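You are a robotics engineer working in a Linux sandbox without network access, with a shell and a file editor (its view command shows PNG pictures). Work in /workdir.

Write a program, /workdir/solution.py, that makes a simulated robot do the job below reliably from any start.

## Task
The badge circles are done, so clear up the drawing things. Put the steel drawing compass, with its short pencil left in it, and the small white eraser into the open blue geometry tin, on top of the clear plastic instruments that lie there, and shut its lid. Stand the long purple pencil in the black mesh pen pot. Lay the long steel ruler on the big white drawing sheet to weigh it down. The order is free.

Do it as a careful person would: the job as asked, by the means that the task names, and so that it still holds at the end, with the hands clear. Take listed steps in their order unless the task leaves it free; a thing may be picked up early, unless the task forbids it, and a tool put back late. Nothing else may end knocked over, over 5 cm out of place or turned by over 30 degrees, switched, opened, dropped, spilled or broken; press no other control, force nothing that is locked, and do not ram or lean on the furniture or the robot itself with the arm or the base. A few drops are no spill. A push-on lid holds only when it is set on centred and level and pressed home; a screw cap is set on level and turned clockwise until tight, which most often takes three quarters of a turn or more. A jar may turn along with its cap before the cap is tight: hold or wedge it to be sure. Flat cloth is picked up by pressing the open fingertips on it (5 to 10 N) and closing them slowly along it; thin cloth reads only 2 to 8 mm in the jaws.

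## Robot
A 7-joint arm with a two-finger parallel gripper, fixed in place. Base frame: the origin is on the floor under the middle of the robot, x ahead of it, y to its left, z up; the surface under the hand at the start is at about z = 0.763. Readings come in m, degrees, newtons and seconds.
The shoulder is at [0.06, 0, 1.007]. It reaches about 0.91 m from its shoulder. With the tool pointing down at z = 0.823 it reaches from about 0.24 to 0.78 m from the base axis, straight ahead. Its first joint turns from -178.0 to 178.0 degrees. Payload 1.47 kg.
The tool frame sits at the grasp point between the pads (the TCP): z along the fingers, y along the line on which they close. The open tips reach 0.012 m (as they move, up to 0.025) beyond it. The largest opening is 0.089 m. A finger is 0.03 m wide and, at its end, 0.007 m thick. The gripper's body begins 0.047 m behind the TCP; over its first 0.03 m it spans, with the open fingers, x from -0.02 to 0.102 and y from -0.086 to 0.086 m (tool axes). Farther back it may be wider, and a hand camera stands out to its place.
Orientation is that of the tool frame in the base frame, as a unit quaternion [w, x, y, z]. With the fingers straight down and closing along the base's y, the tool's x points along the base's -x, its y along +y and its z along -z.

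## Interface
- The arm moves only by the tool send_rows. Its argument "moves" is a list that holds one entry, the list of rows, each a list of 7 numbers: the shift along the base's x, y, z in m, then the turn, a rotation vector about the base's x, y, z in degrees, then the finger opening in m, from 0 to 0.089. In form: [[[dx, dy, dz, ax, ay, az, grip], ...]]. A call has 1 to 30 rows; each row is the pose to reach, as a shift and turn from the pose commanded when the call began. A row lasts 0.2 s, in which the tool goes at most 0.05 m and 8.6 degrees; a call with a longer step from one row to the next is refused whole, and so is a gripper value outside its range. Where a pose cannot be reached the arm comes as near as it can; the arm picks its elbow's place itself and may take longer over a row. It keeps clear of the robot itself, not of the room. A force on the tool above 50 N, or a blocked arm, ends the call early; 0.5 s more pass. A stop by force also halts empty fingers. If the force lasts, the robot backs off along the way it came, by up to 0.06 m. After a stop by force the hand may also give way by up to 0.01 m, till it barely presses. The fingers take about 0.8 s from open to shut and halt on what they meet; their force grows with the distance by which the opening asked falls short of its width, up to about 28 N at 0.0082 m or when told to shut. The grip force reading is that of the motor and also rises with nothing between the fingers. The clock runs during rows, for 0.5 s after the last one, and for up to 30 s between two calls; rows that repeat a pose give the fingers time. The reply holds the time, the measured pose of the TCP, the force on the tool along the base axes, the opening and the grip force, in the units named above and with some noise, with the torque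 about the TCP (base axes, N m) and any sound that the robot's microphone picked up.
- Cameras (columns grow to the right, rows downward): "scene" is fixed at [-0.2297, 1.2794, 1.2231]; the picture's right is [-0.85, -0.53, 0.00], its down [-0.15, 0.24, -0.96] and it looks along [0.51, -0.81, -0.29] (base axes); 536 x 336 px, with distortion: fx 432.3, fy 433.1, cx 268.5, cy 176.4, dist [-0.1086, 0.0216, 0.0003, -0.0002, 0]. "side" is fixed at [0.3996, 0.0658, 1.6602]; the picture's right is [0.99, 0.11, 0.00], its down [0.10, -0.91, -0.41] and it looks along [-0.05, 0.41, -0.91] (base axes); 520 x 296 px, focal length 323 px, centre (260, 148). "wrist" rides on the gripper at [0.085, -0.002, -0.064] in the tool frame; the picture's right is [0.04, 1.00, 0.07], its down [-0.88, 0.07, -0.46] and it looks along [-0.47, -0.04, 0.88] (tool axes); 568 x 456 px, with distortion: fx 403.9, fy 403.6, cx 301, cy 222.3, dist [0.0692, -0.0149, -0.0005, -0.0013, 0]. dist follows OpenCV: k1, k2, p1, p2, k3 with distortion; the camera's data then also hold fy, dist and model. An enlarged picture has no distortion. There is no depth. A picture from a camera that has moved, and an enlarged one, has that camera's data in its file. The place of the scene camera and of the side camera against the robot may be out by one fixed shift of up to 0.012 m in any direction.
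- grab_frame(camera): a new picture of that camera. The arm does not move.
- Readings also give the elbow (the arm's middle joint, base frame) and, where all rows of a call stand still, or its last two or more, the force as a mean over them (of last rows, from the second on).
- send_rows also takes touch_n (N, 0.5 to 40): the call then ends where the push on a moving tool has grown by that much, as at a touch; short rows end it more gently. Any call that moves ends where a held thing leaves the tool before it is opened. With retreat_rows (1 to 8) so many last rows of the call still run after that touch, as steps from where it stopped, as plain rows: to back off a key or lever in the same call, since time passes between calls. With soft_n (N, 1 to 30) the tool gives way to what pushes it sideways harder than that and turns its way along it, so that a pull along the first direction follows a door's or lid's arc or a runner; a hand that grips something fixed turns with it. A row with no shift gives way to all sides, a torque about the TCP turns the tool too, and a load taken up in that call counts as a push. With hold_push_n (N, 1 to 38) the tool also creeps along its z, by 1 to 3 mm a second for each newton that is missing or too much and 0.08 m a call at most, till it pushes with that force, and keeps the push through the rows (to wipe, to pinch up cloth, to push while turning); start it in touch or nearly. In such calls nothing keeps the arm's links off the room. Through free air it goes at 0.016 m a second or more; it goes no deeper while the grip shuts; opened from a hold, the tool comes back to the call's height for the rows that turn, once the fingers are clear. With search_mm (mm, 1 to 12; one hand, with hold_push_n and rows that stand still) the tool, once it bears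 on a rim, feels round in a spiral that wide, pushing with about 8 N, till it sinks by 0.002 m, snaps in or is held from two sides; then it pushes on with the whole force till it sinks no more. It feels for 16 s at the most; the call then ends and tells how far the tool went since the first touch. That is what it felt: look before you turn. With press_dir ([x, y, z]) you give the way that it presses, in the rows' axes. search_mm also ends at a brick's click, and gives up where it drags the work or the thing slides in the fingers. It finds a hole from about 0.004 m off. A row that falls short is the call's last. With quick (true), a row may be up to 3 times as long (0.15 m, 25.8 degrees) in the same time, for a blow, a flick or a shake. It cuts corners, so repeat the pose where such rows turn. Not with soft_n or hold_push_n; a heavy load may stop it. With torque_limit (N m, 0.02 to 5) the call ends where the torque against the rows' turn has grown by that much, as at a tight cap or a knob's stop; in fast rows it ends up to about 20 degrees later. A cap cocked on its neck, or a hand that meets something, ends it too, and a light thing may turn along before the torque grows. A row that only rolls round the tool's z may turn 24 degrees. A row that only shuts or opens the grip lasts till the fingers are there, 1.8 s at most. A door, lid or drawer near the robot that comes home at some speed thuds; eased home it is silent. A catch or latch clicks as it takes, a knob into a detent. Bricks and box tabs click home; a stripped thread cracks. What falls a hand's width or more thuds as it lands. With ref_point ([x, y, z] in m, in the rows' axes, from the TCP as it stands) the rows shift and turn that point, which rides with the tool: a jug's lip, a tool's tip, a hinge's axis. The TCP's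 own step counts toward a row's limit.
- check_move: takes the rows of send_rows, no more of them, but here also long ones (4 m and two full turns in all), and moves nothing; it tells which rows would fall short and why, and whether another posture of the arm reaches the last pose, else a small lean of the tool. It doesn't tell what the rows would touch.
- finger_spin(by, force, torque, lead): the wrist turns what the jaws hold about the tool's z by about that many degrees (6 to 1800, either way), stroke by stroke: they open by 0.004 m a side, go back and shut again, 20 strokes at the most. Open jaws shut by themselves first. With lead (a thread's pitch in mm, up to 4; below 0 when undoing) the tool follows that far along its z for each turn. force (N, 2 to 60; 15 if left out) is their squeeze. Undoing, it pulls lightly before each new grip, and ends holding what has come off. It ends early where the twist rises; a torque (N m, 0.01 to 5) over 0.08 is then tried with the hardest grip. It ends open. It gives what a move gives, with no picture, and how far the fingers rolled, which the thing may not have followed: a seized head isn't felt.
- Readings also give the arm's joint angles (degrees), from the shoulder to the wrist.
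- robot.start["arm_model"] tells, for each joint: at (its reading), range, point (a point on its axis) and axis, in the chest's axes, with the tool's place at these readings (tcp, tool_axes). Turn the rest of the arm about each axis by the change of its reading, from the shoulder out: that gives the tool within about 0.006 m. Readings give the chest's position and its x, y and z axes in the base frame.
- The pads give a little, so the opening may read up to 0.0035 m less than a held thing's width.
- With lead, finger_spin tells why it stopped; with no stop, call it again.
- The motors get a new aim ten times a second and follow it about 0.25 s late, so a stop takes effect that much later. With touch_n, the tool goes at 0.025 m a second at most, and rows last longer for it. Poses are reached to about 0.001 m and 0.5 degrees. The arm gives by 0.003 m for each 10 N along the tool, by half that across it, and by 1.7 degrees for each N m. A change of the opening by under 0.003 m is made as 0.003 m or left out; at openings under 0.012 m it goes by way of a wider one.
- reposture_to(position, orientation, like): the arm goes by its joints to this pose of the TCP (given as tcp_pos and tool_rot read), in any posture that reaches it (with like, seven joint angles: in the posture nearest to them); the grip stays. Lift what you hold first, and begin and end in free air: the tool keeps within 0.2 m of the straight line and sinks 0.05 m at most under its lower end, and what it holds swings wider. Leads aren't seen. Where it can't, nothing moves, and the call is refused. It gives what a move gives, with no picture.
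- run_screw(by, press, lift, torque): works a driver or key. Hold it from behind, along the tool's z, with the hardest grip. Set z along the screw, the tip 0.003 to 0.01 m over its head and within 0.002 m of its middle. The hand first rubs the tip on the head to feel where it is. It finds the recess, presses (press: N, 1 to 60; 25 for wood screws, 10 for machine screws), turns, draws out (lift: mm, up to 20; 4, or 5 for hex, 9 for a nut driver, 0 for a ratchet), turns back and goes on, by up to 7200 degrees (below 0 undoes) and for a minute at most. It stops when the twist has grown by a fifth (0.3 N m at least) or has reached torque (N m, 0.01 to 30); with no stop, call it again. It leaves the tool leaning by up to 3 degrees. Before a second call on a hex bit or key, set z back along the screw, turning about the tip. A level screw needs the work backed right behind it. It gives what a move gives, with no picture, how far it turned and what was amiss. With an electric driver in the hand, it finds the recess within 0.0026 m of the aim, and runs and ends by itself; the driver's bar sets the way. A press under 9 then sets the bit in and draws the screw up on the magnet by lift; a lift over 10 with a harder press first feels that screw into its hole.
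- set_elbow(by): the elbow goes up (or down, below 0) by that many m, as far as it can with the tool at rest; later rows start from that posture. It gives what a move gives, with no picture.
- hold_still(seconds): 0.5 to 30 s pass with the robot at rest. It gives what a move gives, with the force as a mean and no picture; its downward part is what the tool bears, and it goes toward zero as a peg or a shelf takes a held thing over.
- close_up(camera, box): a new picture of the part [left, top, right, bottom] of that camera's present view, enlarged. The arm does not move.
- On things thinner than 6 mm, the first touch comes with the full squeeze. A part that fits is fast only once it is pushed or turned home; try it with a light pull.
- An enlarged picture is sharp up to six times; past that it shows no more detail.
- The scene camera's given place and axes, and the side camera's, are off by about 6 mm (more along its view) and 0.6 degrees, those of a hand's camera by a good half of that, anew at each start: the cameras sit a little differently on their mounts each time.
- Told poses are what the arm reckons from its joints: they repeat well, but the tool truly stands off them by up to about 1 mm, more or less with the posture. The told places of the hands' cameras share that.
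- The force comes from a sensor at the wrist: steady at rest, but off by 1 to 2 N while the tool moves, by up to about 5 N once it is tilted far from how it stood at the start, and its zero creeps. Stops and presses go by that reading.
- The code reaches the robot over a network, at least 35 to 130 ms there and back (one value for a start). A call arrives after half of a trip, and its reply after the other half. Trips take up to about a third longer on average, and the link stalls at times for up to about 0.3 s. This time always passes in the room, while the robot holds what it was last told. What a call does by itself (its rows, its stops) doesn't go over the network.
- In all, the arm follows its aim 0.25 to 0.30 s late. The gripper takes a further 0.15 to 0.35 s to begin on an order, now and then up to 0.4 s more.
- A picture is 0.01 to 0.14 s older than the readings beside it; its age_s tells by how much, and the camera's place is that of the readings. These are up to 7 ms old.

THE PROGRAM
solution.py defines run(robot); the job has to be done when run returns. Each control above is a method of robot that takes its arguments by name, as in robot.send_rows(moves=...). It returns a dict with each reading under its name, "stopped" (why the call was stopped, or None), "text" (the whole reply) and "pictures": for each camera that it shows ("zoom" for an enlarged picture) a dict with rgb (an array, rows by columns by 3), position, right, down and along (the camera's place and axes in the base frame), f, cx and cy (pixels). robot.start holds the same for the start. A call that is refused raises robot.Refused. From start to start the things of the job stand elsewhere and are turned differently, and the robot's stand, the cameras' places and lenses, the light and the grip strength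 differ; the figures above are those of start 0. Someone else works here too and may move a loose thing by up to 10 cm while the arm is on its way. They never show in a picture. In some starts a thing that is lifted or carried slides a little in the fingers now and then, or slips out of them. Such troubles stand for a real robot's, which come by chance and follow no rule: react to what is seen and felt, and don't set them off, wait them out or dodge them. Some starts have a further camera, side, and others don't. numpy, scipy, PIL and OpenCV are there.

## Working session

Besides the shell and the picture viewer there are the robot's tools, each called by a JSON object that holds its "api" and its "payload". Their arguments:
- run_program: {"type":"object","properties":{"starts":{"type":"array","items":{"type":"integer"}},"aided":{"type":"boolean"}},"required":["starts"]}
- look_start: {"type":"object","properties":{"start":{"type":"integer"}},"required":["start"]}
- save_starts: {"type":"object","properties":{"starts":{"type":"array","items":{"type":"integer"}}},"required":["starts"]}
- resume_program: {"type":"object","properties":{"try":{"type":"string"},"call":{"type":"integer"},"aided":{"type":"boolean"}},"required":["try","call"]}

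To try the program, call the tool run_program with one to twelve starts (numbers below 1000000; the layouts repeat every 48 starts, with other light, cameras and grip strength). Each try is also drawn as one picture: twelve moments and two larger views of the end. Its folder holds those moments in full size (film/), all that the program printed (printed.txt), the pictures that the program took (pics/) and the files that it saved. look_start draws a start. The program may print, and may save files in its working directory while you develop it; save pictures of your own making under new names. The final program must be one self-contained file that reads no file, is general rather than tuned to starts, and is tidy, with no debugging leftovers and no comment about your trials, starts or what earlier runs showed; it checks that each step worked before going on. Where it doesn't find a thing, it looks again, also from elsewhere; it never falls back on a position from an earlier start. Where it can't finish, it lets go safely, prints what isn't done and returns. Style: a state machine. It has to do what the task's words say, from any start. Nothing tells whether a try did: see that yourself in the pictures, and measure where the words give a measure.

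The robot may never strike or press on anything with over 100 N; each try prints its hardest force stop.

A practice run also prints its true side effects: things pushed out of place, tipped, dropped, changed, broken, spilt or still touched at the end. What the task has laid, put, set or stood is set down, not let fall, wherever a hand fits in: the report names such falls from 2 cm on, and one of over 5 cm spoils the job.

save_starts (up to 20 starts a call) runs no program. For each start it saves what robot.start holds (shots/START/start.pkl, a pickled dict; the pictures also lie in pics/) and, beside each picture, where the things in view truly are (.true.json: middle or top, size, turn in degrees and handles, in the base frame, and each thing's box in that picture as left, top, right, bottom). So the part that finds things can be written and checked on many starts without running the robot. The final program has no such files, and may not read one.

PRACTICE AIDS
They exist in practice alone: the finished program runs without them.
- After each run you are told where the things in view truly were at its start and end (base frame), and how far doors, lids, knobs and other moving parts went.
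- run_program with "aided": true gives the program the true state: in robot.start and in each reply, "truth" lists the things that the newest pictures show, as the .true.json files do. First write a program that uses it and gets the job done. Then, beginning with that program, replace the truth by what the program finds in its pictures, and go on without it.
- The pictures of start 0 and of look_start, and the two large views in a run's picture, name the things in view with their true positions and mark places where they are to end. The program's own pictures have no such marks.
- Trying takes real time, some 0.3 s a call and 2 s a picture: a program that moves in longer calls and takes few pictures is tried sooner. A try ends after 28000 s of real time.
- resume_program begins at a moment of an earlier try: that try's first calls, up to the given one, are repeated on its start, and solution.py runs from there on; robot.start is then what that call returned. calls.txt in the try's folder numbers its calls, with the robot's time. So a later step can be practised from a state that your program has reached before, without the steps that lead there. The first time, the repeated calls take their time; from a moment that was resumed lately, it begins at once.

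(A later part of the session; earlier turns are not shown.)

```bash
cd /workdir && cat src/a_base.py src/b_vision.py
```

```text
"""Clears up the drawing things on the desk.

The compass and the eraser go into the geometry tin and its lid is shut, the
long pencil is stood in the pen pot, and the steel ruler is laid on the sheet.
Things are found with the wrist camera, heights by touch.
Lengths are in metres and angles in degrees, in the base frame.
"""
import heapq
from collections import Counter, namedtuple
from contextlib import suppress
from itertools import combinations, product, takewhile

import cv2
import numpy as np
from scipy.ndimage import distance_transform_edt, map_coordinates, maximum_filter1d
from scipy.optimize import minimize
from scipy.spatial.transform import Rotation

UP = np.array([0.0, 0.0, 1.0])
SHOULDER = np.array([0.06, 0.0, 0.0])   # foot of the arm's first axis
ROUGH_DESK_Z = 0.763                    # only until the desk has been measured
CAMERA = (0.085, 0.0, -0.064)           # about where it sits in the tool frame
FINGER_HALF_WIDTH = 0.015
WIDE_OPEN = 0.089
STRAIGHT_ELBOW = 23                     # reading of the fourth joint with the arm stretched
EMPTY = 0.00015                         # shut fingers read less than this

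TIN_LENGTH, TIN_WIDTH, TIN_HEIGHT = 0.190, 0.088, 0.022
POT_RADIUS, POT_HEIGHT = 0.040, 0.098
RULER_LENGTH, RULER_WIDTH = 0.318, 0.026
SHEET_LENGTH, SHEET_WIDTH = 0.297, 0.210
PENCIL_LENGTH = 0.165


# ------------------------------------------------------------------ geometry

def unit(v):
    return np.asarray(v, float) / np.linalg.norm(v)


def flat(v):
    return np.array([v[0], v[1], 0.0])


def at_height(p, z):
    return np.array([p[0], p[1], z])


def cos(angle):
    return np.cos(np.radians(angle))


def sin(angle):
    return np.sin(np.radians(angle))


def heading(angle):
    return np.array([cos(angle), sin(angle), 0.0])


def bearing(v):
    return float(np.degrees(np.arctan2(v[1], v[0])))


def azimuth(p):
    return bearing(p - SHOULDER)


def distance(a, b):
    """Distance in the plane of the desk, for points or arrays of points."""
    return np.linalg.norm(np.subtract(a, b)[..., :2], axis=-1)


def wrap(angle):
    return (angle + 180.0) % 360.0 - 180.0


def turn(axis, angle):
    return cv2.Rodrigues(unit(axis) * np.radians(angle))[0]


def tool(yaw, pitch=0.0):
    """Fingers down and the camera towards yaw; pitch swings the tips that way."""
    x = heading(yaw)
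    return np.column_stack([x, np.cross(x, UP), -UP]) @ turn([0, 1, 0], pitch)


def outward_first(yaws, point):
    """The yaws, beginning with those that leave the wrist least twisted over a point."""
    return sorted(yaws, key=lambda yaw: abs(wrap(yaw - azimuth(point))))


def tip_reach(opening):
    """How far the fingertips reach past the TCP; their links swing on an arc."""
    return np.sqrt(0.055 ** 2 - (opening / 2 - 0.009) ** 2) - 0.030


def lattice(xs, ys, zs):
    return np.array(list(product(xs, ys, zs)), float)


def slab(length, width):
    """Signed distance from a rectangle."""
    return lambda x, y: np.maximum(np.abs(x) - length / 2, np.abs(y) - width / 2)


class Place:
    """Where a thing lies on the desk and, if it was seen, how well its shape fitted."""

    def __init__(self, at, yaw, shape=None, score=0.0, seen=1.0):
        self.at, self.yaw = np.asarray(at, float), yaw
        self.shape, self.score, self.seen = shape, score, seen
        self.along, self.across = heading(yaw), heading(yaw + 90)
        self.axes = np.array([self.along, self.across, UP])

    def world(self, points):
        return self.at + np.asarray(points, float) @ self.axes

    def local(self, points):
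        return (np.asarray(points, float) - self.at) @ self.axes.T

    def outside(self, points, length, width):
        """How far the points lie outside a rectangle at this place; below zero within it."""
        return slab(length, width)(*np.moveaxis(self.local(points), -1, 0)[:2])

    def body(self):
        """Points just inside the thing's outline."""
        layer = self.shape.layers[0]
        return self.world(layer.points[layer.weights > 0])


class Pose(namedtuple("Pose", "tcp axes")):
    """A pose of the tool; the columns of axes are its x, y and z."""

    def world(self, points):
        return self.tcp + np.asarray(points, float) @ self.axes.T

    def local(self, points):
        return (np.asarray(points, float) - self.tcp) @ self.axes

    def shifted(self, shift):
        return Pose(self.tcp + shift, self.axes)

    def raised(self, height):
        return self.shifted(UP * height)

    def turned(self, centre, axis, angle):
        rotation = turn(axis, angle)
        return Pose(centre + rotation @ (self.tcp - centre), rotation @ self.axes)

    def carried(self, start, goal):
        """The pose that goes along with a thing from one place to another."""
        return self.turned(start.at, UP, goal.yaw - start.yaw).shifted(goal.at - start.at)


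def pose_with(tool_point, point, axes):
    """The pose with these axes that puts a point of the tool at a point of the room."""
    return Pose(point - axes @ np.asarray(tool_point, float), axes)


class Setback(Exception):
    """A step did not go as it should."""


class Stuck(Setback):
    """The arm stopped short of a pose although it met nothing."""


class Moved(Setback):
    """A thing is no longer where it was seen."""


# -------------------------------------------------------------------- vision

def ramp(value, low, high):
    return np.clip((value - low) / (high - low), 0.0, 1.0).astype(np.float32)


def blur(image, sigma):
    return cv2.GaussianBlur(image, (0, 0), sigma)


class Optics:
    """What has been measured of the wrist camera and of the desk under it."""

    def __init__(self):
        self.shift = np.zeros(3)    # error of the camera's place, in its own axes
        self.twist = np.zeros(3)    # error of its axes, as a rotation vector
        self.white = np.ones(3, np.float32)
        self.desk_z = ROUGH_DESK_Z


class View:
    """A picture of the wrist camera, with its geometry and its colour cues."""

    def __init__(self, picture, optics, pose, opening):
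        self.rgb, self.optics = picture["rgb"], optics
        self.told_place = np.array(picture["position"], float)
        self.told_axes = np.array([picture[k] for k in ("right", "down", "along")], float)
        self.focal = np.array([picture["f"], picture.get("fy", picture["f"])])
        self.centre = np.array([picture["cx"], picture["cy"]])
        self.dist = np.array(picture.get("dist", np.zeros(5)), float)
        self.valid = np.ones(self.rgb.shape[:2], np.float32)
        self.valid[:4] = 0
        self._cues = self._cues_white = None
        gap, tip = opening / 2, tip_reach(opening)
        pad = lattice((-0.018, 0.018), (gap - 0.004, gap + 0.016), (tip - 0.04, tip + 0.004))
        link = lattice((-0.02, 0.02), (gap - 0.004, gap + 0.045), (tip - 0.06, tip - 0.028))
        for part, side in product((pad, link), (-1, 1)):
            self.valid[self.silhouette(pose.world(part * [1, side, 1]))] = 0

    def camera(self):
        axes = cv2.Rodrigues(self.optics.twist)[0] @ self.told_axes
        return self.told_place + self.optics.shift @ self.told_axes, axes

    def project(self, points):
        place, axes = self.camera()
        local = (points - place) @ axes.T
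        xy = np.clip(local[..., :2] / np.maximum(local[..., 2:], 1e-3), -1.1, 1.1)
        x, y = xy[..., 0], xy[..., 1]
        k1, k2, p1, p2, k3 = self.dist
        r2 = x * x + y * y
        gain = 1 + r2 * (k1 + r2 * (k2 + r2 * k3))
        bent = np.stack([x * gain + 2 * p1 * x * y + p2 * (r2 + 2 * x * x),
                         y * gain + 2 * p2 * x * y + p1 * (r2 + 2 * y * y)], axis=-1)
        return bent * self.focal + self.centre

    def on_desk(self, pixels):
        """The points of the desk's plane that these pixels show."""
        place, axes = self.camera()
        bent = ((pixels - self.centre) / self.focal).reshape(-1, 1, 2)
        xy = cv2.undistortPoints(bent, np.eye(3), self.dist).reshape(-1, 2)
        rays = np.column_stack([xy, np.ones(len(xy))]) @ axes
        return place + rays * (self.optics.desk_z - place[2]) / rays[:, 2:]

    def silhouette(self, points):
        mask = np.zeros(self.valid.shape, np.uint8)
        hull = cv2.convexHull(np.round(self.project(points) * 8).astype(np.int32))
        return cv2.fillConvexPoly(mask, hull, 1, shift=3) > 0

    def plan(self, image, grid):
        """The image redrawn on a grid of points."""
        return cv2.remap(image, self.project(grid).astype(np.float32), None, cv2.INTER_LINEAR)

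    def cue(self, name):
        """Two channels: +1 where the cue holds, -1 where not, 0 where unseen; and what is seen."""
        if self._cues_white is not self.optics.white:
            self._cues_white = self.optics.white
            self._cues = {key: np.dstack([blur(2 * value - 1, 0.8) * self.valid, self.valid])
                          for key, value in self._colour_cues().items()}
        return self._cues[name]

    def mark_changes(self, tin, earlier, tin_then):
        """Within the shiny tin, only what is new since an earlier view counts as a thing."""
        pixels = np.indices(self.valid.shape)[::-1].reshape(2, -1).T
        then = tin_then.world(tin.local(self.on_desk(pixels))).reshape(self.rgb.shape)
        new, old = (np.log(blur(rgb.astype(np.float32), 0.8) + 15)
                    for rgb in (self.rgb, earlier.plan(earlier.rgb, then)))
        within = self.silhouette(tin.world(lattice((-1, 1), (-1, 1), (0, 1))
                                           * [TIN_LENGTH / 2, TIN_WIDTH / 2, TIN_HEIGHT]))
        shading = cv2.medianBlur(np.clip(128 + 100 * (new - old), 0, 255).astype(np.uint8), 51)
        new -= (shading - 127.5) / 100
        lighter, darker = new - cv2.dilate(old, None), cv2.erode(old, None) - new
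        change = np.maximum(ramp(lighter, 0.01, 0.09), ramp(darker, 0.18, 0.35)).max(axis=2)
        change = cv2.morphologyEx(change, cv2.MORPH_CLOSE, np.ones((3, 3), np.uint8))
        for name in ("thing", "bright"):
            self.cue(name)[within, 0] = ((2 * change - 1) * self.valid)[within]

    def _colour_cues(self):
        pixels_per_m = self.focal[0] / max(self.told_place[2] - self.optics.desk_z, 0.15)
        rgb = blur(self.rgb.astype(np.float32), 0.7)
        burnt = ramp(rgb.min(axis=2, keepdims=True), 225, 250)
        red, green, blue = np.moveaxis(rgb / (self.optics.white * (1 - burnt) + burnt), 2, 0)
        light = (red + green + blue) / 3 + 6
        redness = (red - (green + blue) / 2) / light

        # Glare pales the wood, so redness counts against that of the wood nearby.
        span, wide = (np.ones((int(size * pixels_per_m) | 1,) * 2, np.uint8)
                      for size in (0.045, 0.11))
        usual = np.maximum(cv2.morphologyEx(blur(redness, 2), cv2.MORPH_CLOSE, span),
                           cv2.morphologyEx(blur(redness, 2), cv2.MORPH_CLOSE, wide) * 0.75)
        not_wood = ramp(redness / np.clip(usual, 0.22, 0.6), 0.8, 0.3)
        wood = (1 - not_wood) * self.valid + 1e-4
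        wood_red = blur(red * wood, 25) / blur(wood, 25)

        # On broad grey ground, such as paper or tin, a thing shows by its shade.
        broad = cv2.morphologyEx(cv2.medianBlur(not_wood, 5), cv2.MORPH_OPEN, span)
        ground = cv2.medianBlur(self.rgb, int(0.08 * pixels_per_m) | 1)
        odd = ramp(np.abs(np.log((rgb + 6) / (ground + 6.0))).max(axis=2), 0.05, 0.15)
        purple = np.minimum(ramp((blue - green) / light, 0.14, 0.28),
                            ramp((red - green) / light, -0.04, 0.02))

        # Steel is paler than the wood, the tin and most of what shows beyond the desk's edge.
        paler = cv2.morphologyEx(np.log(np.minimum(1.3 * red, blue) + 25), cv2.MORPH_TOPHAT, span)
        paler = ramp(paler, 0.15, np.maximum(0.7 * cv2.dilate(paler, span), 0.3))

        # The white print on the tin's lid counts as part of its blue paint.
        paint = ramp(np.minimum(blue - red, 2.5 * (green - red)) / light, 0.2, 0.45)
        return {"not_wood": not_wood,
                "steel": paler * ramp(redness, 0.4, 0.2),
                "thing": not_wood * np.maximum.reduce([ramp(broad, 0.7, 0.4), odd, purple]),
                "red": ramp(redness, 0.1, 0.7),
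                "bright": ramp(green / wood_red, 0.6, 0.9),
                "black": not_wood * ramp(red / wood_red, 1.15, 0.85) * ramp(redness, -0.3, -0.15),
                "blue": cv2.morphologyEx(paint, cv2.MORPH_CLOSE, np.ones((13, 13), np.uint8)),
                "purple": purple}


def desk_grid(middle, half, step):
    offsets = np.arange(-half, half + step / 2, step)
    x, y = np.meshgrid(offsets, offsets)
    return middle + np.stack([x, y, np.zeros_like(x)], axis=-1)


def mosaic(views, cue, grid):
    """A cue on a grid of points, averaged over the views, and which of the points are seen."""
    total, count = np.moveaxis(sum(view.plan(view.cue(cue), grid) for view in views), 2, 0)
    return total / np.maximum(count, 1), np.minimum(count, 1)


def match_grain(first, second):
    """Pairs of pixels at which two views show the same spot of the desk's grain."""
    step, half, reach = 0.001, 24, 46
    middle = at_height((first.told_place + second.told_place) / 2, first.optics.desk_z)
    grid = desk_grid(middle, 0.32, step)
    plans, usable = [], np.zeros(grid.shape[:2], bool)
    usable[reach:-reach, reach:-reach] = True
    for view in (first, second):
        grey = view.plan(np.log(view.rgb.astype(np.float32).mean(axis=2) + 10), grid)
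        plans.append(np.clip(blur(grey, 1.2) - blur(grey, 4), -0.06, 0.06))
        nearby = cv2.blur(view.plan(view.cue("not_wood"), grid), (2 * half + 11,) * 2)
        usable &= (nearby[..., 0] < -0.8) & (nearby[..., 1] > 0.999)
    here, there = [], []
    for row, col in np.argwhere(usable[::half, ::half]) * half:
        patch = plans[0][row - half:row + half + 1, col - half:col + half + 1]
        window = plans[1][row - reach:row + reach + 1, col - reach:col + reach + 1]
        likeness = cv2.matchTemplate(window, patch, cv2.TM_CCOEFF_NORMED)
        peak = np.maximum(likeness - 0.8 * likeness.max(), 0)
        if likeness.max() > 0.5 and np.count_nonzero(peak) < 25:
            dy, dx = (np.indices(peak.shape) * peak).sum(axis=(1, 2)) / peak.sum() - reach + half
            here.append(grid[row, col])
            there.append(grid[row, col] + [dx * step, dy * step, 0])
    return (first.project(np.reshape(here, (-1, 3))),
            second.project(np.reshape(there, (-1, 3))))


def calibrate(optics, views, height_doubt):
    """Corrects the camera's mount and the desk's height so that the views agree."""
    pairs = [(i, j, *match_grain(views[i], views[j]))
             for i, j in combinations(range(len(views)), 2)]
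    pairs = [pair for pair in pairs if len(pair[2])]
    if not pairs:
        return
    rough_z, noise = optics.desk_z, 0.0005
    doubt = np.array([0.003, 0.003, 0.005, 0.006, 0.006, 0.006, height_doubt]
                     + [0.0003] * 2 * len(views))

    def gaps(x):
        error = x * doubt
        optics.shift, optics.twist, optics.desk_z = error[:3], error[3:6], rough_z + error[6]
        arm = error[7:].reshape(-1, 2)
        return np.concatenate([(views[i].on_desk(here) - views[j].on_desk(there))[:, :2]
                               + arm[i] - arm[j] for i, j, here, there in pairs]) / noise

    x, nudges = np.zeros(len(doubt)), np.eye(len(doubt))
    for tolerance in (16, 8, 4, 2, 1, 1):
        gap = gaps(x)
        slopes = np.array([(gaps(x + 0.1 * nudge) - gap).ravel() / 0.1 for nudge in nudges])
        weighted = slopes / np.repeat(1 + (gap ** 2).sum(axis=1) / tolerance ** 2, 2)
        x -= np.linalg.solve(weighted @ slopes.T + nudges, weighted @ gap.ravel() + x)
    gaps(x)


Layer = namedtuple("Layer", "cue points weights")
Shape = namedtuple("Shape", "layers period")    # period: the turn after which it looks the same


def rods(*parts):
    """Signed distance from round-ended rods, each (x0, y0, x1, y1, radius) in mm."""
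    def gap(x, y):
        gaps = []
        for x0, y0, x1, y1, radius in np.array(parts) / 1000:
            dx, dy = x1 - x0, y1 - y0
            t = np.clip(((x - x0) * dx + (y - y0) * dy) / (dx * dx + dy * dy + 1e-12), 0, 1)
            gaps.append(np.hypot(x - x0 - t * dx, y - y0 - t * dy) - radius)
        return np.min(gaps, axis=0)
    return gap


def outline(cue, gap, height, band=0.004, inside=1.0, outside=-1.0, where=None):
    """Points on both sides of an outline, weighted by what the cue should be there."""
    grid = desk_grid(UP * height, 0.18, 0.0007).reshape(-1, 3)
    if where:
        grid = grid[where(grid[:, 0], grid[:, 1])]
    gaps = gap(grid[:, 0], grid[:, 1])
    points, weights = [], []
    for weight, chosen in ((inside, (gaps < 0) & (gaps > -band)),
                           (outside, (gaps > 0.0007) & (gaps < band + 0.0007))):
        if weight:
            some = np.random.default_rng(0).permutation(grid[chosen])[:900]
            points.append(some)
            weights.append(np.full(len(some), weight / len(some)))
    return Layer(cue, np.concatenate(points), np.concatenate(weights))


def compass_shape(side):
    """The compass from its pivot, points towards +x and its short pencil on that side of y."""
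    gap = rods((-21, 0, -8, 0, 2.5), (-1, 0, 1, 0, 8), (0, 0, 80, -16.5, 1.9),
               (0, 0, 70, 14.3, 2.1), (22, 24.3, 76, 20.4, 3.8), (69, 29, 75, 29, 3))
    return Shape([outline("thing", lambda x, y: gap(x, side * y), 0.006)], 360)


def ruler_shape(cue):
    gap = slab(RULER_LENGTH, RULER_WIDTH)
    ends = outline(cue, gap, 0.001, 0.006, 0.25, -0.25, lambda x, y: np.abs(y) < 0.006)
    return Shape([outline(cue, gap, 0.001), ends], 180)


def pot_rim(x, y):
    return np.abs(np.hypot(x, y) - POT_RADIUS + 0.0015) - 0.0018


def pot_floor(x, y):
    return np.hypot(x, y) - POT_RADIUS + 0.001


COMPASSES = [compass_shape(-1), compass_shape(1)]
ERASER = Shape([outline("thing", slab(0.040, 0.020), 0.009, band=0.006),
                outline("thing", slab(0.040, 0.020), 0.009, 0.006, 0.5, -0.5,
                        lambda x, y: np.abs(y) < 0.004),
                outline("bright", slab(0.040, 0.020), 0.009, 0.006, 0.6, -0.6)], 180)
PENCIL = Shape([outline("purple", slab(PENCIL_LENGTH - 0.016, 0.0075), 0.004)], 180)
RULER, RULER_ON_PAPER = ruler_shape("steel"), ruler_shape("thing")
RULER_PIECE = Shape([outline("thing", slab(RULER_LENGTH, RULER_WIDTH), 0.001,
                             where=lambda x, y: np.abs(x) < 0.06)], 180)
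SHEET = Shape([outline("not_wood", slab(SHEET_LENGTH, SHEET_WIDTH), 0.0, 0.008),
               outline("bright", slab(SHEET_LENGTH, SHEET_WIDTH), 0.0, 0.1, 0.5, 0)], 180)
POT = Shape([outline("not_wood", pot_rim, POT_HEIGHT, 0.003,
                     where=lambda x, y: np.hypot(x, y) > POT_RADIUS - 0.003),
             outline("not_wood", pot_floor, 0.006, 0.006, 0.6, -0.6),
             outline("black", pot_floor, 0.006, 0.04, 0.7, 0)], 0)
# The tin's hinge runs along its +y side.
TIN = Shape([outline("not_wood", slab(TIN_LENGTH, TIN_WIDTH), TIN_HEIGHT,
                     where=lambda x, y: y < 0.03),
             outline("blue", slab(TIN_LENGTH, TIN_WIDTH), TIN_HEIGHT, 0.03, -0.3, 0,
                     lambda x, y: y < 0.02),
             outline("blue", lambda x, y: slab(TIN_LENGTH, 0.006)(x, y - 0.049), 0.05,
                     inside=0.3, outside=0)], 360)
SHUT_TIN = Shape([outline("blue", slab(TIN_LENGTH + 0.003, TIN_WIDTH + 0.003),
                          TIN_HEIGHT + 0.002)], 180)


def fit(views, guess):
    """The best place for a shape close to a guess."""
    layers = guess.shape.layers
    whole = sum(np.abs(layer.weights).sum() for layer in layers)

    def moved(x):
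        place = Place(guess.at + flat(x) * 0.003, guess.yaw + 2 * x[2], guess.shape, seen=0.0)
        for layer in layers:
            cue, seen = mosaic(views, layer.cue, place.world(layer.points[None]))
            place.score += cue[0] @ layer.weights / whole
            place.seen += seen[0] @ np.abs(layer.weights) / whole
        return place

    options = {"initial_simplex": np.vstack([np.zeros(3), np.eye(3)]), "xatol": 0.04, "fatol": 1e-3}
    return moved(minimize(lambda x: -moved(x).score, np.zeros(3), method="Nelder-Mead",
                          options=options).x)


def search(views, shape, middle, radius, where):
    """The best place for a shape within a radius of a point, at any turn."""
    size = max(np.hypot(*layer.points[:, :2].T).max() for layer in shape.layers)
    step = 0.002 if size < 0.1 else 0.003
    half = int(size / step) + 2
    grid = desk_grid(middle, radius + size, step)
    plans = [mosaic(views, cue, grid + UP * points[0, 2])[0] for cue, points, _ in shape.layers]
    allowed = (distance(grid, middle) <= radius) & where(grid)
    guesses = []
    for yaw in np.arange(0, max(shape.period, 1), min(10, np.degrees(2.2 * step / size))):
        score = np.zeros(allowed.shape, np.float32)
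        for layer, plan in zip(shape.layers, plans):
            cells = np.round(Place(np.zeros(3), yaw).world(layer.points) / step).astype(int) + half
            kernel = np.zeros((2 * half + 1,) * 2, np.float32)
            np.add.at(kernel, (cells[:, 1], cells[:, 0]), layer.weights)
            score += cv2.filter2D(plan, -1, kernel, borderType=cv2.BORDER_CONSTANT)
        _, top, _, (col, row) = cv2.minMaxLoc(score, allowed.astype(np.uint8))
        guesses.append(Place(grid[row, col], yaw, shape, top))
    guesses.sort(key=lambda place: -place.score)
    return best_of(fit(views, guess) for guess in guesses[:3])


def best_of(places):
    return max(places, key=lambda place: place.score)


def lid_point(tin, angle, out, proud=0.0, along=0.0):
    """A point of the lid at an opening angle: out from the hinge and proud of its outside."""
    return tin.world([along, TIN_WIDTH / 2 + 0.001 - out * cos(angle) + proud * sin(angle),
                      TIN_HEIGHT + out * sin(angle) + proud * cos(angle)])


def lid_angle(view, tin):
    """The opening angle at which the lid best covers what is blue."""
    def cover(angle):
        corners = lattice((0, TIN_WIDTH + 0.003), (-0.007, 0.002),
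                          (-TIN_LENGTH / 2, TIN_LENGTH / 2))
        return blue[view.silhouette(np.array([lid_point(tin, angle, *c) for c in corners]))].sum()

    blue = view.cue("blue")[..., 0]
    return max(range(0, 121), key=cover)


def rim_hides_pencil(view, pot):
    """Whether the pot's rim, seen from the side, passes in front of the pencil."""
    offsets, heights = np.arange(-0.02, 0.02, 0.0005), POT_HEIGHT + np.arange(-0.009, 0.004, 0.001)
    wall = Place(pot.at, bearing(view.told_place - pot.at))
    rim = wall.world(lattice([POT_RADIUS], offsets, heights)).reshape(len(offsets), -1, 3)
    return view.plan(view.cue("purple"), rim)[..., 0].max(axis=0).min() < -0.5


def paper_colour(views, sheet):
    """The camera's colour cast, as the least burnt part of the white sheet shows it."""
    grid = desk_grid(sheet.at, 0.075, 0.002)
    paper = np.concatenate([view.plan(view.rgb, grid)[view.plan(view.valid, grid) > 0.99]
                            for view in views])
    colour = np.percentile(paper, 25, axis=0) + 1 if len(paper) else np.ones(3)
    return (colour / colour.mean()).astype(np.float32)


def desk_edge(views, desk_z):
    """The desk's near edge: the line at which the wood begins."""
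    step = 0.001
    depths, offsets = np.arange(0.1, 0.55, step), np.arange(-0.4, 0.4, 0.008)
    cells = lattice(depths, offsets, [0]).reshape(len(depths), -1, 3)

    def sharpest_step(yaw):
        cue, seen = mosaic(views, "red", Place(UP * desk_z, yaw).world(cells))
        red = (cue + seen).sum(axis=1) / (2 * np.maximum(seen.sum(axis=1), 30))
        # No wood may show in a broad band on the robot's side of the edge.
        band = np.lib.stride_tricks.sliding_window_view(red, 70)
        rise = band[:, 64:].mean(axis=1) - band[:, :63].max(axis=1)
        halfway = (band[rise.argmax(), 64:].mean() + band[rise.argmax(), :55].mean()) / 2
        depth = depths[rise.argmax() + np.argmax(band[rise.argmax()] > halfway)]
        return Place(UP * desk_z + heading(yaw) * depth, yaw, score=rise.max())

    ahead = bearing(sum(view.told_place for view in views))
    rough = best_of(map(sharpest_step, ahead + np.arange(-75, 76, 1.5)))
    return best_of(map(sharpest_step, rough.yaw + np.arange(-1.2, 1.3, 0.2)))


class Room:
    """A map of the desk that tells how far a point is from anything but bare wood."""

    STEP = 0.003

    def __init__(self, views, edge, ruler=None):
        """A ruler, if given, is left out of the map, as is the air before the edge."""
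        self.grid = desk_grid(edge.at, 0.75, self.STEP)
        taken = np.all([mosaic([view], "not_wood", self.grid)[0] >= 0 for view in views], axis=0)
        taken &= edge.local(self.grid)[..., 0] > 0.005
        if ruler:
            taken &= ruler.outside(self.grid, RULER_LENGTH, RULER_WIDTH) > 0.005
        self.gaps = distance_transform_edt(~taken) * self.STEP

    def around(self, points):
        cells = (points - self.grid[0, 0])[..., 1::-1] / self.STEP
        return map_coordinates(self.gaps, np.moveaxis(cells, -1, 0), order=1)
```

```bash
cd /workdir && cat src/c_arm.py src/d_desk.py
```

```text
# ----------------------------------------------------------------------- arm

def hand_points(opening):
    """Points on the outside of the hand, in the tool frame: tips, links, camera, box and body."""
    gap = opening / 2
    return np.vstack([
        lattice((-0.015, 0.015), (-gap - 0.007, gap + 0.007), [tip_reach(opening)]),
        lattice((-0.02, 0.02), (-gap - 0.046, -gap - 0.02, gap + 0.02, gap + 0.046), [-0.035]),
        lattice((0.06, 0.105), (-0.045, 0, 0.045), (-0.047, -0.09)),
        lattice([-0.055], (-0.04, 0, 0.04), (-0.075, -0.115)),
        lattice((-0.045, 0.045), (-0.045, 0.045), (-0.16, -0.2, -0.24))])


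def swing(*poses):
    """A route through the poses that leads round the first axis and keeps the wrist off its stop."""
    def polar(pose):
        angle = azimuth(pose.tcp)
        attitude = Rotation.from_matrix(turn(UP, -angle) @ pose.axes @ tool(0).T)
        return np.array([angle, distance(pose.tcp, SHOULDER), pose.tcp[2],
                         *attitude.as_euler("XYZ", degrees=True)])

    def pose_of(angle, radius, z, *attitude):
        rotation = Rotation.from_euler("XYZ", attitude, degrees=True).as_matrix()
        return Pose(SHOULDER + heading(angle) * radius + UP * z,
                    turn(UP, angle) @ rotation @ tool(0))

    route = []
    for start, goal in zip(poses, poses[1:]):
        first, last = polar(start), polar(goal)
        count = max(np.linalg.norm(goal.tcp - start.tcp) / 0.025, np.abs(last - first).max() / 6)
        route += [pose_of(*values) for values in np.linspace(first, last, int(count) + 2)]
    return route


def between(start, goal):
    """The shift and the turn, as a rotation vector, that lead from one pose to another."""
    spin = Rotation.from_matrix(goal.axes @ start.axes.T).as_rotvec(degrees=True)
    return goal.tcp - start.tcp, spin


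class Arm:
    """Moves the tool through poses and keeps the newest readings."""

    def __init__(self, robot):
        self.robot, self.grip = robot, WIDE_OPEN
        self.felt_slip = self.heard_click = False
        self._note(robot.start)

    def _note(self, reply):
        axes = Rotation.from_quat(np.roll(reply["tool_rot"], -1)).as_matrix()
        self.pose = Pose(np.array(reply["tcp_pos"], float), axes)
        self.opening, self.force = reply["grip_width"], np.array(reply["force"], float)
        self.joints = list(reply["joint angles"])
        self.stopped = reply.get("stopped") or ""
        self.felt_slip |= "left the tool" in self.stopped
        self.heard_click |= "click" in reply.get("text", "")

    def _row(self, pose):
        return [float(value) for value in (*np.concatenate(between(self.pose, pose)), self.grip)]

    def _send(self, poses, step, **stops):
        path = [self.pose]
        for goal in poses:
            start = path[-1]
            shift, spin = between(start, goal)
            count = int(max(np.linalg.norm(shift) / step, np.linalg.norm(spin) / 6.5)) + 1
            path += [Pose(start.tcp + shift * part,
                          Rotation.from_rotvec(spin * part, degrees=True).as_matrix() @ start.axes)
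                     for part in np.arange(1, count + 1) / count]
        for first in range(1, len(path), 30):
            if not self.is_at(path[first - 1], 0.008, 2):
                return
            rows = [self._row(pose) for pose in path[first:first + 30]]
            self._note(self.robot.send_rows(moves=[rows], **stops))
            if self.stopped:
                return

    def is_at(self, pose, slack, angle_slack):
        shift, spin = between(self.pose, pose)
        return np.linalg.norm(shift) < slack and np.linalg.norm(spin) < angle_slack

    def gets_to(self, *poses, step=0.04, **stops):
        """Goes through the poses in straight lines, a step in each row; tells if it arrives."""
        self._send(poses, step, **stops)
        return not self.stopped and self.is_at(poses[-1], 0.008, 4)

    def move(self, *poses, **how):
        if self.gets_to(*poses, **how):
            return
        if self.stopped:
            raise Setback(f"the arm was {self.stopped}")
        raise Stuck("a pose is out of reach")

    def feel_down(self, depth, force, step=0.001):
        """Lowers the tool slowly until it pushes with that force; tells whether it does."""
        self._send([self.pose.raised(-depth)], step, touch_n=force)
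        return "force" in self.stopped

    def rise(self, height, step=0.01):
        self._send([self.pose.raised(height)], step)

        self.grip = opening
        self._send([self.pose], 1)

    def reaches(self, *poses):
        """Whether the arm can swing to the first pose and go on, without being stretched."""
        route = swing(self.pose, poses[0])[5::8]
        for pose in poses:
            spare = 0.012 if distance(pose.tcp, SHOULDER) > 0.55 else 0.0
            route.append(pose.shifted(heading(azimuth(pose.tcp)) * spare))
        return "would fall short" not in self.robot.check_move(moves=[list(map(self._row, route))])

    def straighten(self, pose):
        """If the upper arm is twisted or the elbow has sunk, goes to the pose in a plain posture."""
        if abs(self.joints[2]) + abs(self.joints[4]) > 20 or self.joints[3] < STRAIGHT_ELBOW:
            quaternion = np.roll(Rotation.from_matrix(pose.axes).as_quat(), 1)
            with suppress(self.robot.Refused):
                self._note(self.robot.reposture_to(
                    position=pose.tcp.tolist(), orientation=quaternion.tolist(),
                    like=[azimuth(pose.tcp), 0, 0, 100, 0, 60, 0]))

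    def picture(self):
        self._send([self.pose] * 2, 1)
        return self.robot.grab_frame(camera="wrist")["pictures"]["wrist"]


# ---------------------------------------------------------------------- desk

# A fit has to reach near_score close to where the thing was last, far_score elsewhere, and
# glimpse_score in the part that the camera sees from close by.
# To measure a thing, the camera looks down from look_height on its point aim.
Thing = namedtuple("Thing", "shapes near_score far_score glimpse_score look_height aim",
                   defaults=[(0, 0, 0)])
THINGS = {"tin": Thing([TIN, SHUT_TIN], 0.5, 0.55, 0.6, 0.36, (0, -0.045, 0)),
          "pot": Thing([POT], 0.36, 0.42, None, 0.36),
          "compass": Thing(COMPASSES, 0.45, 0.55, 0.35, 0.28, (0.035, 0, 0)),
          "eraser": Thing([ERASER], 0.65, 0.8, 0.35, 0.28),
          "pencil": Thing([PENCIL], 0.5, 0.6, 0.5, 0.30),
          "ruler": Thing([RULER, RULER_ON_PAPER], 0.45, 0.5, 0.35, 0.42),
          "sheet": Thing([SHEET], 0.6, 0.6, 0.7, 0.44)}


class Desk:
    """What is known of the desk and the things on it, and the looking that finds it out."""

    def __init__(self, arm):
        self.arm, self.optics = arm, Optics()
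        self.places = {}
        self.missed_at = {}             # places at which things seemed to be gone
        self.scooped_at = []            # points at which the hand has tried to take the ruler
        self.lid = 0                    # opening angle of the tin's lid
        self.load = np.empty((0, 3))    # points of what the hand holds, in the tool frame
        self.view, self.overview = None, []
        # The near edge, with its x into the desk. Until it is seen, the hand shows that way.
        self.edge = Place(SHOULDER, azimuth(arm.pose.tcp))

    @property
    def z(self):
        return self.optics.desk_z

    def heights(self, points, margin):
        """How high things stand within a margin around each of the points."""
        heights = np.zeros(len(points))
        if "tin" in self.places:
            x, y, _ = self.places["tin"].local(points).T
            heights[slab(TIN_LENGTH, TIN_WIDTH)(x, y) < margin] = TIN_HEIGHT
            lean = -TIN_WIDTH * cos(self.lid)
            lid = slab(TIN_LENGTH, abs(lean) + 0.01)(x, y - (TIN_WIDTH + lean) / 2)
            heights[lid < margin] = TIN_HEIGHT + (TIN_WIDTH + 0.01) * sin(self.lid)
        for name, radius, top in (("pot", POT_RADIUS, POT_HEIGHT),
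                                  ("pencil's top", 0.026, PENCIL_LENGTH)):
            if name in self.places:
                near = distance(points, self.places[name].at) < radius + margin
                heights = np.maximum(heights, near * (top + 0.005))
        return heights

    def is_clear(self, poses, opening):
        """Whether the hand above its fingers keeps off the tall things in these poses."""
        points = np.vstack([pose.world(hand_points(opening)[4:]) for pose in poses])
        heights = self.heights(points, 0.012)
        return np.all((heights == 0) | (points[:, 2] > self.z + heights))

    def lifts(self, route):
        """How far each pose has to be raised for the hand and its load to pass over things."""
        body = np.vstack([hand_points(max(self.arm.opening, self.arm.grip)), self.load])
        points = np.vstack([pose.world(body) for pose in route])
        heights = self.heights(points, 0.03)
        lacking = self.z + heights + np.where(heights > 0, 0.033, 0.018) - points[:, 2]
        return maximum_filter1d(lacking.reshape(len(route), -1).max(axis=1, initial=0.0), 3)

    def travel(self, *poses):
        """Takes the hand and its load through the poses, over whatever stands in the way."""
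        route = swing(self.arm.pose, *poses)
        self.arm.move(*map(Pose.raised, route, self.lifts(route)), poses[-1])

    def carry_low(self, goal):
        """Takes a long load to a pose, between the tall things rather than over them."""
        direct = swing(self.arm.pose, goal)
        bends = direct[len(direct) // 5], direct[-len(direct) // 6]
        detours = [[pose.turned(pose.tcp, UP, angle).shifted(self.edge.across * aside)
                    for pose in bends]
                   for aside, angle in product(np.linspace(-0.16, 0.16, 9), (0, 20, -20, 40, -40))]
        detours.sort(key=lambda way: np.sum(self.lifts(swing(self.arm.pose, *way, goal)) + 0.004))
        self.travel(*next((way for way in detours if self.arm.reaches(*way, goal)), []), goal)

    def look(self):
        self.view = View(self.arm.picture(), self.optics, self.arm.pose, self.arm.opening)
        return self.view

    def look_at(self, point, height, swivel=0.0):
        """Looks down on a point, or obliquely at it where the arm cannot get over it."""
        angle, radius = azimuth(point), distance(point, SHOULDER) - 0.03
        stand = np.clip(radius, 0.40, 0.74)
        axes = tool(angle + swivel, 28 + bearing([height, radius - stand]))
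        goal = pose_with(CAMERA, SHOULDER + heading(angle) * stand + UP * (self.z + height), axes)
        if not len(self.load):
            self.arm.grip = WIDE_OPEN
        self._straighten_if_high(goal)
        self.travel(goal)
        self._straighten_if_high(goal)
        return self.look()

    def _straighten_if_high(self, goal):
        if not len(self.load) and min(goal.tcp[2], self.arm.pose.tcp[2]) > self.z + 0.225:
            self.arm.straighten(goal)

    def sweep(self, radius, angles):
        """Takes a new overview from high above, at these angles from the way into the desk."""
        self.overview = [self.look_at(SHOULDER + heading(self.edge.yaw + angle) * radius, 0.55)
                         for angle in angles]

    def holds(self, points):
        """Which of the points lie on the part of the desk that is within reach."""
        return (self.edge.local(points)[..., 0] > 0) & (distance(points, SHOULDER) < 0.9)

    def off_sheet(self, points):
        return self.places["sheet"].outside(points, SHEET_LENGTH, SHEET_WIDTH)

    def off_tin(self, points):
        return self.places["tin"].outside(points, TIN_LENGTH, TIN_WIDTH)

    def spot_in_overview(self, name, avoid=SHOULDER):
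        """The likeliest place of a thing on the desk, away from a point to avoid."""
        middle = at_height(np.mean([view.told_place for view in self.overview], axis=0), self.z)
        return best_of(search(self.overview, shape, middle, 0.55,
                              lambda grid: self.holds(grid) & (distance(grid, avoid) > 0.1))
                       for shape in THINGS[name].shapes)

    def _guesses(self, name):
        """Where to look for a thing, and the score it needs there."""
        thing = THINGS[name]
        if name in self.places:
            yield self.places[name], thing.near_score
        else:
            yield self.spot_in_overview(name), thing.far_score
        for radius, angles in ((0.62, (35, 10, -15, -40)), (0.46, (-50, -20, 15, 50))):
            self.sweep(radius, angles)
            likeliest = self.spot_in_overview(name)
            yield likeliest, thing.far_score
            yield self.spot_in_overview(name, avoid=likeliest.at), thing.far_score

    def locate(self, name):
        """Finds a thing and measures its place from close above."""
        thing = THINGS[name]
        for guess, needed in self._guesses(name):
            aside = np.zeros(3)
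            for side in (1, -1, 1):
                inward = self.edge.along * max(0.1 - self.edge.local(guess.at)[0], 0)
                self.look_at(guess.world(thing.aim) + inward + aside, thing.look_height)
                place = self.seek(name, guess.at, 0.13)
                if place.score > 0.7 * needed and distance(place.at, guess.at) > 0.04:
                    guess, aside = place, np.zeros(3)
                elif place.score > needed:
                    self.note(name, place, self.view)
                    return self.places[name]
                else:
                    aside = heading(azimuth(guess.at) + 90 * side) * 0.06
        raise Setback(f"the {name} is not to be seen")

    def seek(self, name, point, radius):
        """The likeliest place of a thing near a point, in the newest view."""
        return best_of(search([self.view], shape, at_height(point, self.z), radius, self.holds)
                       for shape in THINGS[name].shapes)

    def note(self, name, place, view):
        if name == "tin":
            self.lid = 0 if place.shape is SHUT_TIN else lid_angle(view, place)
        # A shut tin does not show its hinge, which is on the side where it was before.
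        if place.shape is SHUT_TIN and place.along @ self.places.get(name, place).along < 0:
            place = Place(place.at, place.yaw + 180, SHUT_TIN, place.score)
        self.places[name] = place

    def confirm(self, name):
        """Makes sure, from where the hand is, that a thing on the desk has not been moved."""
        known = self.places[name]
        if name != "tin" and self.off_tin(known.body()).min() < 0:
            return
        place = fit([self.look()], known)
        along, across, _ = np.abs(known.local(place.at))
        if place.score < THINGS[name].glimpse_score * place.seen or along > 0.015 or across > 0.005:
            self.miss(name)

    def miss(self, name):
        """Reports a thing as moved, unless it seemed so before and was found there again."""
        before, self.missed_at[name] = self.missed_at.get(name), self.places[name]
        if not before or distance(before.at, self.places[name].at) > 0.005:
            raise Moved(f"the {name} is no longer where it was")

    def bare_spot(self):
        """The middle of the widest patch of bare desk within easy reach."""
        room = Room(self.overview, self.edge)
        gaps = np.minimum(room.gaps, self.edge.local(room.grid)[..., 0] - 0.04)
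        best = np.argmax(gaps * (np.abs(distance(room.grid, SHOULDER) - 0.54) < 0.09))
        return at_height(room.grid.reshape(-1, 3)[best], self.z)

    def survey(self):
        """Finds the tall things, the desk's height and edge, and the errors of the camera."""
        for radius, angles in ((0.45, (-15, 15)), (0.58, (43, 17, -9, -35))):
            self.sweep(radius, angles)
            self.edge = desk_edge(self.overview, self.z)
        self.optics.white = paper_colour(self.overview, self.spot_in_overview("sheet"))
        for name in ("tin", "pot"):
            place = self.spot_in_overview(name)
            self.note(name, place, min(self.overview,
                                       key=lambda view: distance(view.told_place, place.at)))
        spot = self.bare_spot()
        low_views = [self.look_at(spot, 0.26, swivel) for swivel in (70, -70)]
        calibrate(self.optics, self.overview + low_views, 0.01)

        self.arm.grip = 0.02
        self.travel(pose_with((0, 0, tip_reach(0.02)), at_height(spot, self.z + 0.03),
                              tool(azimuth(spot))))
        if not self.arm.feel_down(0.06, 3, step=0.0015):
            raise Setback("the fingers did not meet the desk")
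        self.optics.desk_z = self.arm.pose.tcp[2] - tip_reach(self.arm.opening) - 0.0005
        self.arm.rise(0.04)
        calibrate(self.optics, self.overview + low_views, 0.0001)
        self.edge = desk_edge(self.overview, self.z)


# --------------------------------------------------------------------- ruler

JUT_DEPTH = 0.032       # how far inside the edge the ruler's middle stays when its end juts out
SCOOP_PITCH, SCOOP_OPENING = 32, 0.045


class Scoop:
    """How the hand takes the ruler by the end that juts over the desk's edge."""

    def __init__(self, edge, ruler, spare=0.0):
        """With spare, the hand's route takes that much more room than it needs."""
        self.ruler = ruler = Place(ruler.at, ruler.yaw + 180 * (ruler.along @ edge.along > 0), RULER)
        slant, square = ruler.across @ edge.along, max(-ruler.along @ edge.along, 0.01)
        to_air = (edge.local(ruler.at)[0] + 0.024 * abs(slant) + 0.007) / square
        self.reach, self.side = max(to_air + FINGER_HALF_WIDTH, 0.075), -1 if slant > 0 else 1
        grip = self.pose(ruler, SCOOP_PITCH, 0.023).raised(-0.007)
        beside = grip.shifted(self.side * ruler.across * (0.045 + spare) - UP * spare / 3)
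        self.route = [self.pose(ruler).raised(0.045), beside.raised(0.05), beside, grip]
        self.wrist_room = distance(grip.world([0, 0, -0.25]), SHOULDER) - 0.15 - spare

    def pose(self, ruler, pitch=80, depth=0.028):
        """The pose with the jaws on the ruler's faces and its far edge at depth past the TCP."""
        z = -self.side * ruler.across * cos(pitch) - UP * sin(pitch)
        axes = np.column_stack([-ruler.along, np.cross(ruler.along, z), z])
        far_edge = ruler.world([self.reach, -self.side * RULER_WIDTH / 2, 0])
        return pose_with((0, 0, depth), far_edge, axes)

    def is_possible(self, desk):
        tries = sum(distance(point, self.ruler.at) < 0.02 for point in desk.scooped_at)
        return (self.reach < 0.13 and self.wrist_room > 0 and tries < 2
                and desk.is_clear(self.route, SCOOP_OPENING) and desk.arm.reaches(*self.route))


def slides(desk, ruler):
    """Ways to slide the ruler past other things until it juts over the edge, easiest first.

    Yields each way, a list of places, with its effort."""
    cell, twist = 0.01, 15
    room = Room(desk.overview, desk.edge, ruler)
    depths, offsets = JUT_DEPTH + cell * np.arange(45), cell * np.arange(-60, 61)
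    middles = desk.edge.world(lattice(depths, offsets, [0])).reshape(len(depths), -1, 3)
    yaws = desk.edge.yaw + np.arange(0, 180, twist)
    spine = np.linspace(-0.5, 0.5, 31) * (RULER_LENGTH - 0.012)
    gaps = np.array([room.around(middles[..., None, :] + np.outer(spine, heading(yaw))).min(axis=2)
                     for yaw in yaws]) - RULER_WIDTH / 2
    from_arm, from_pot = distance(middles, SHOULDER), distance(middles, desk.places["pot"].at)
    toll = (1 + 10 * ramp(gaps, 0.02, 0.004) + 200 * ramp(gaps, 0.004, -0.012)
            + 50 * ramp(from_pot, 0.14, 0.08) + 200 * (np.abs(from_arm - 0.46) > 0.24))

    def place_of(node):
        return Place(middles[node[1:]], yaws[node[0]], RULER)

    nearest = distance(middles, ruler.at).argmin()
    first = (round((ruler.yaw - yaws[0]) / twist) % len(yaws), *divmod(int(nearest), len(offsets)))
    yaws[first[0]] = ruler.yaw
    moves = [(0, i, j, np.hypot(i, j)) for i, j in product((-1, 0, 1), repeat=2) if i or j]
    moves += [(-1, 0, 0, 6), (1, 0, 0, 6)]
    queue, came_from = [(0.0, first, first)], {}
    while queue:
        effort, node, before = heapq.heappop(queue)
        if node in came_from:
            continue
        came_from[node] = before
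        if node[1] == 0 and node[2] % 3 == 0 and 0.6 < abs(cos(node[0] * twist)) < 0.9:
            way = [node]
            while way[-1] != first:
                way.append(came_from[way[-1]])
            yield [ruler] + [place_of(step) for step in reversed(way)], effort
        for k, i, j, length in moves:
            after = ((node[0] + k) % len(yaws), node[1] + i, node[2] + j)
            if 0 <= after[1] < len(depths) and 0 <= after[2] < len(offsets):
                heapq.heappush(queue, (effort + length * toll[after], after, node))


def plan_slide(desk, ruler):
    """The best way to a place where the ruler can be taken, if possible with some leeway."""
    def cost(option):
        (way, effort), leeway = option
        cramped = max(0.06 - Scoop(desk.edge, way[-1]).wrist_room, 0)
        return effort + 500 * cramped - 400 * leeway

    for (way, _), leeway in sorted(product(slides(desk, ruler), (1, 0.3)), key=cost):
        ends = (Place(way[-1].at, way[-1].yaw + error * leeway) for error in (-6, 6))
        if all(Scoop(desk.edge, end, spare=0.015 * leeway).is_possible(desk) for end in ends):
            return way
    raise Setback("there is no room to slide it over the edge")


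def legs(desk, way):
    """Where to press on the ruler and how much of its way to lead it, the most useful first.

    Pressed off its middle it cannot be turned, but that keeps the hand away from tall things
    and the load off the sheet or the tin, which would come along."""
    def is_firm(point):
        return desk.edge.local(point)[0] > 0.01 and desk.off_sheet(point) > RULER_WIDTH / 2

    ruler, body = way[0], way[0].body()
    parts = [way[:3 + int(share * len(way))] for share in (1, 0.7, 0.4, 0.2)]
    straight = list(takewhile(lambda place: place.yaw == ruler.yaw, way[:10]))
    spots = list(lattice((0, 0.09, -0.09, 0.13, -0.13), [0], [0]))
    propped = body[np.minimum(desk.off_sheet(body), desk.off_tin(body)) < 0]
    if len(propped):
        spots.sort(key=lambda spot: -distance(ruler.world(spot), propped).min())
    for spot in spots:
        for part in [straight] if spot.any() else parts:
            leg = list(takewhile(lambda place: is_firm(place.world(spot)), part))
            if len(leg) >= min(3, len(way)):
                yield ruler.world(spot), leg


def presses(point, yaw):
    """Poses of shut fingers that stand on a point: upright, or slanting where it is far off."""
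    if distance(point, SHOULDER) > 0.69:
        return [pose_with((-FINGER_HALF_WIDTH, 0, tip_reach(0)), point, tool(azimuth(point), 22))]
    return [pose_with((0, 0, tip_reach(0)), point, tool(angle))
            for angle in outward_first(yaw + np.arange(0, 360, 22.5), point)]


def walk(press, way, inward):
    """Poses of fingers that press on the ruler and lead it along a way.

    A ruler under the fingers turns only about one of its ends, so each turn is made
    half about one end and half about the other, and a little too far, as the ruler lags."""
    poses = [press]
    for start, goal in zip(way, way[1:]):
        angle = 1.12 * wrap(2 * (goal.yaw - start.yaw)) / 2
        bulge = start.across * np.copysign(0.23 * sin(angle / 2), start.across @ inward)
        halfway = Place((start.at + goal.at) / 2 + bulge, start.yaw + angle / 2)
        poses += [poses[-1].carried(start, step)
                  for step in (halfway, Place(goal.at, start.yaw + angle))]
    return poses
```

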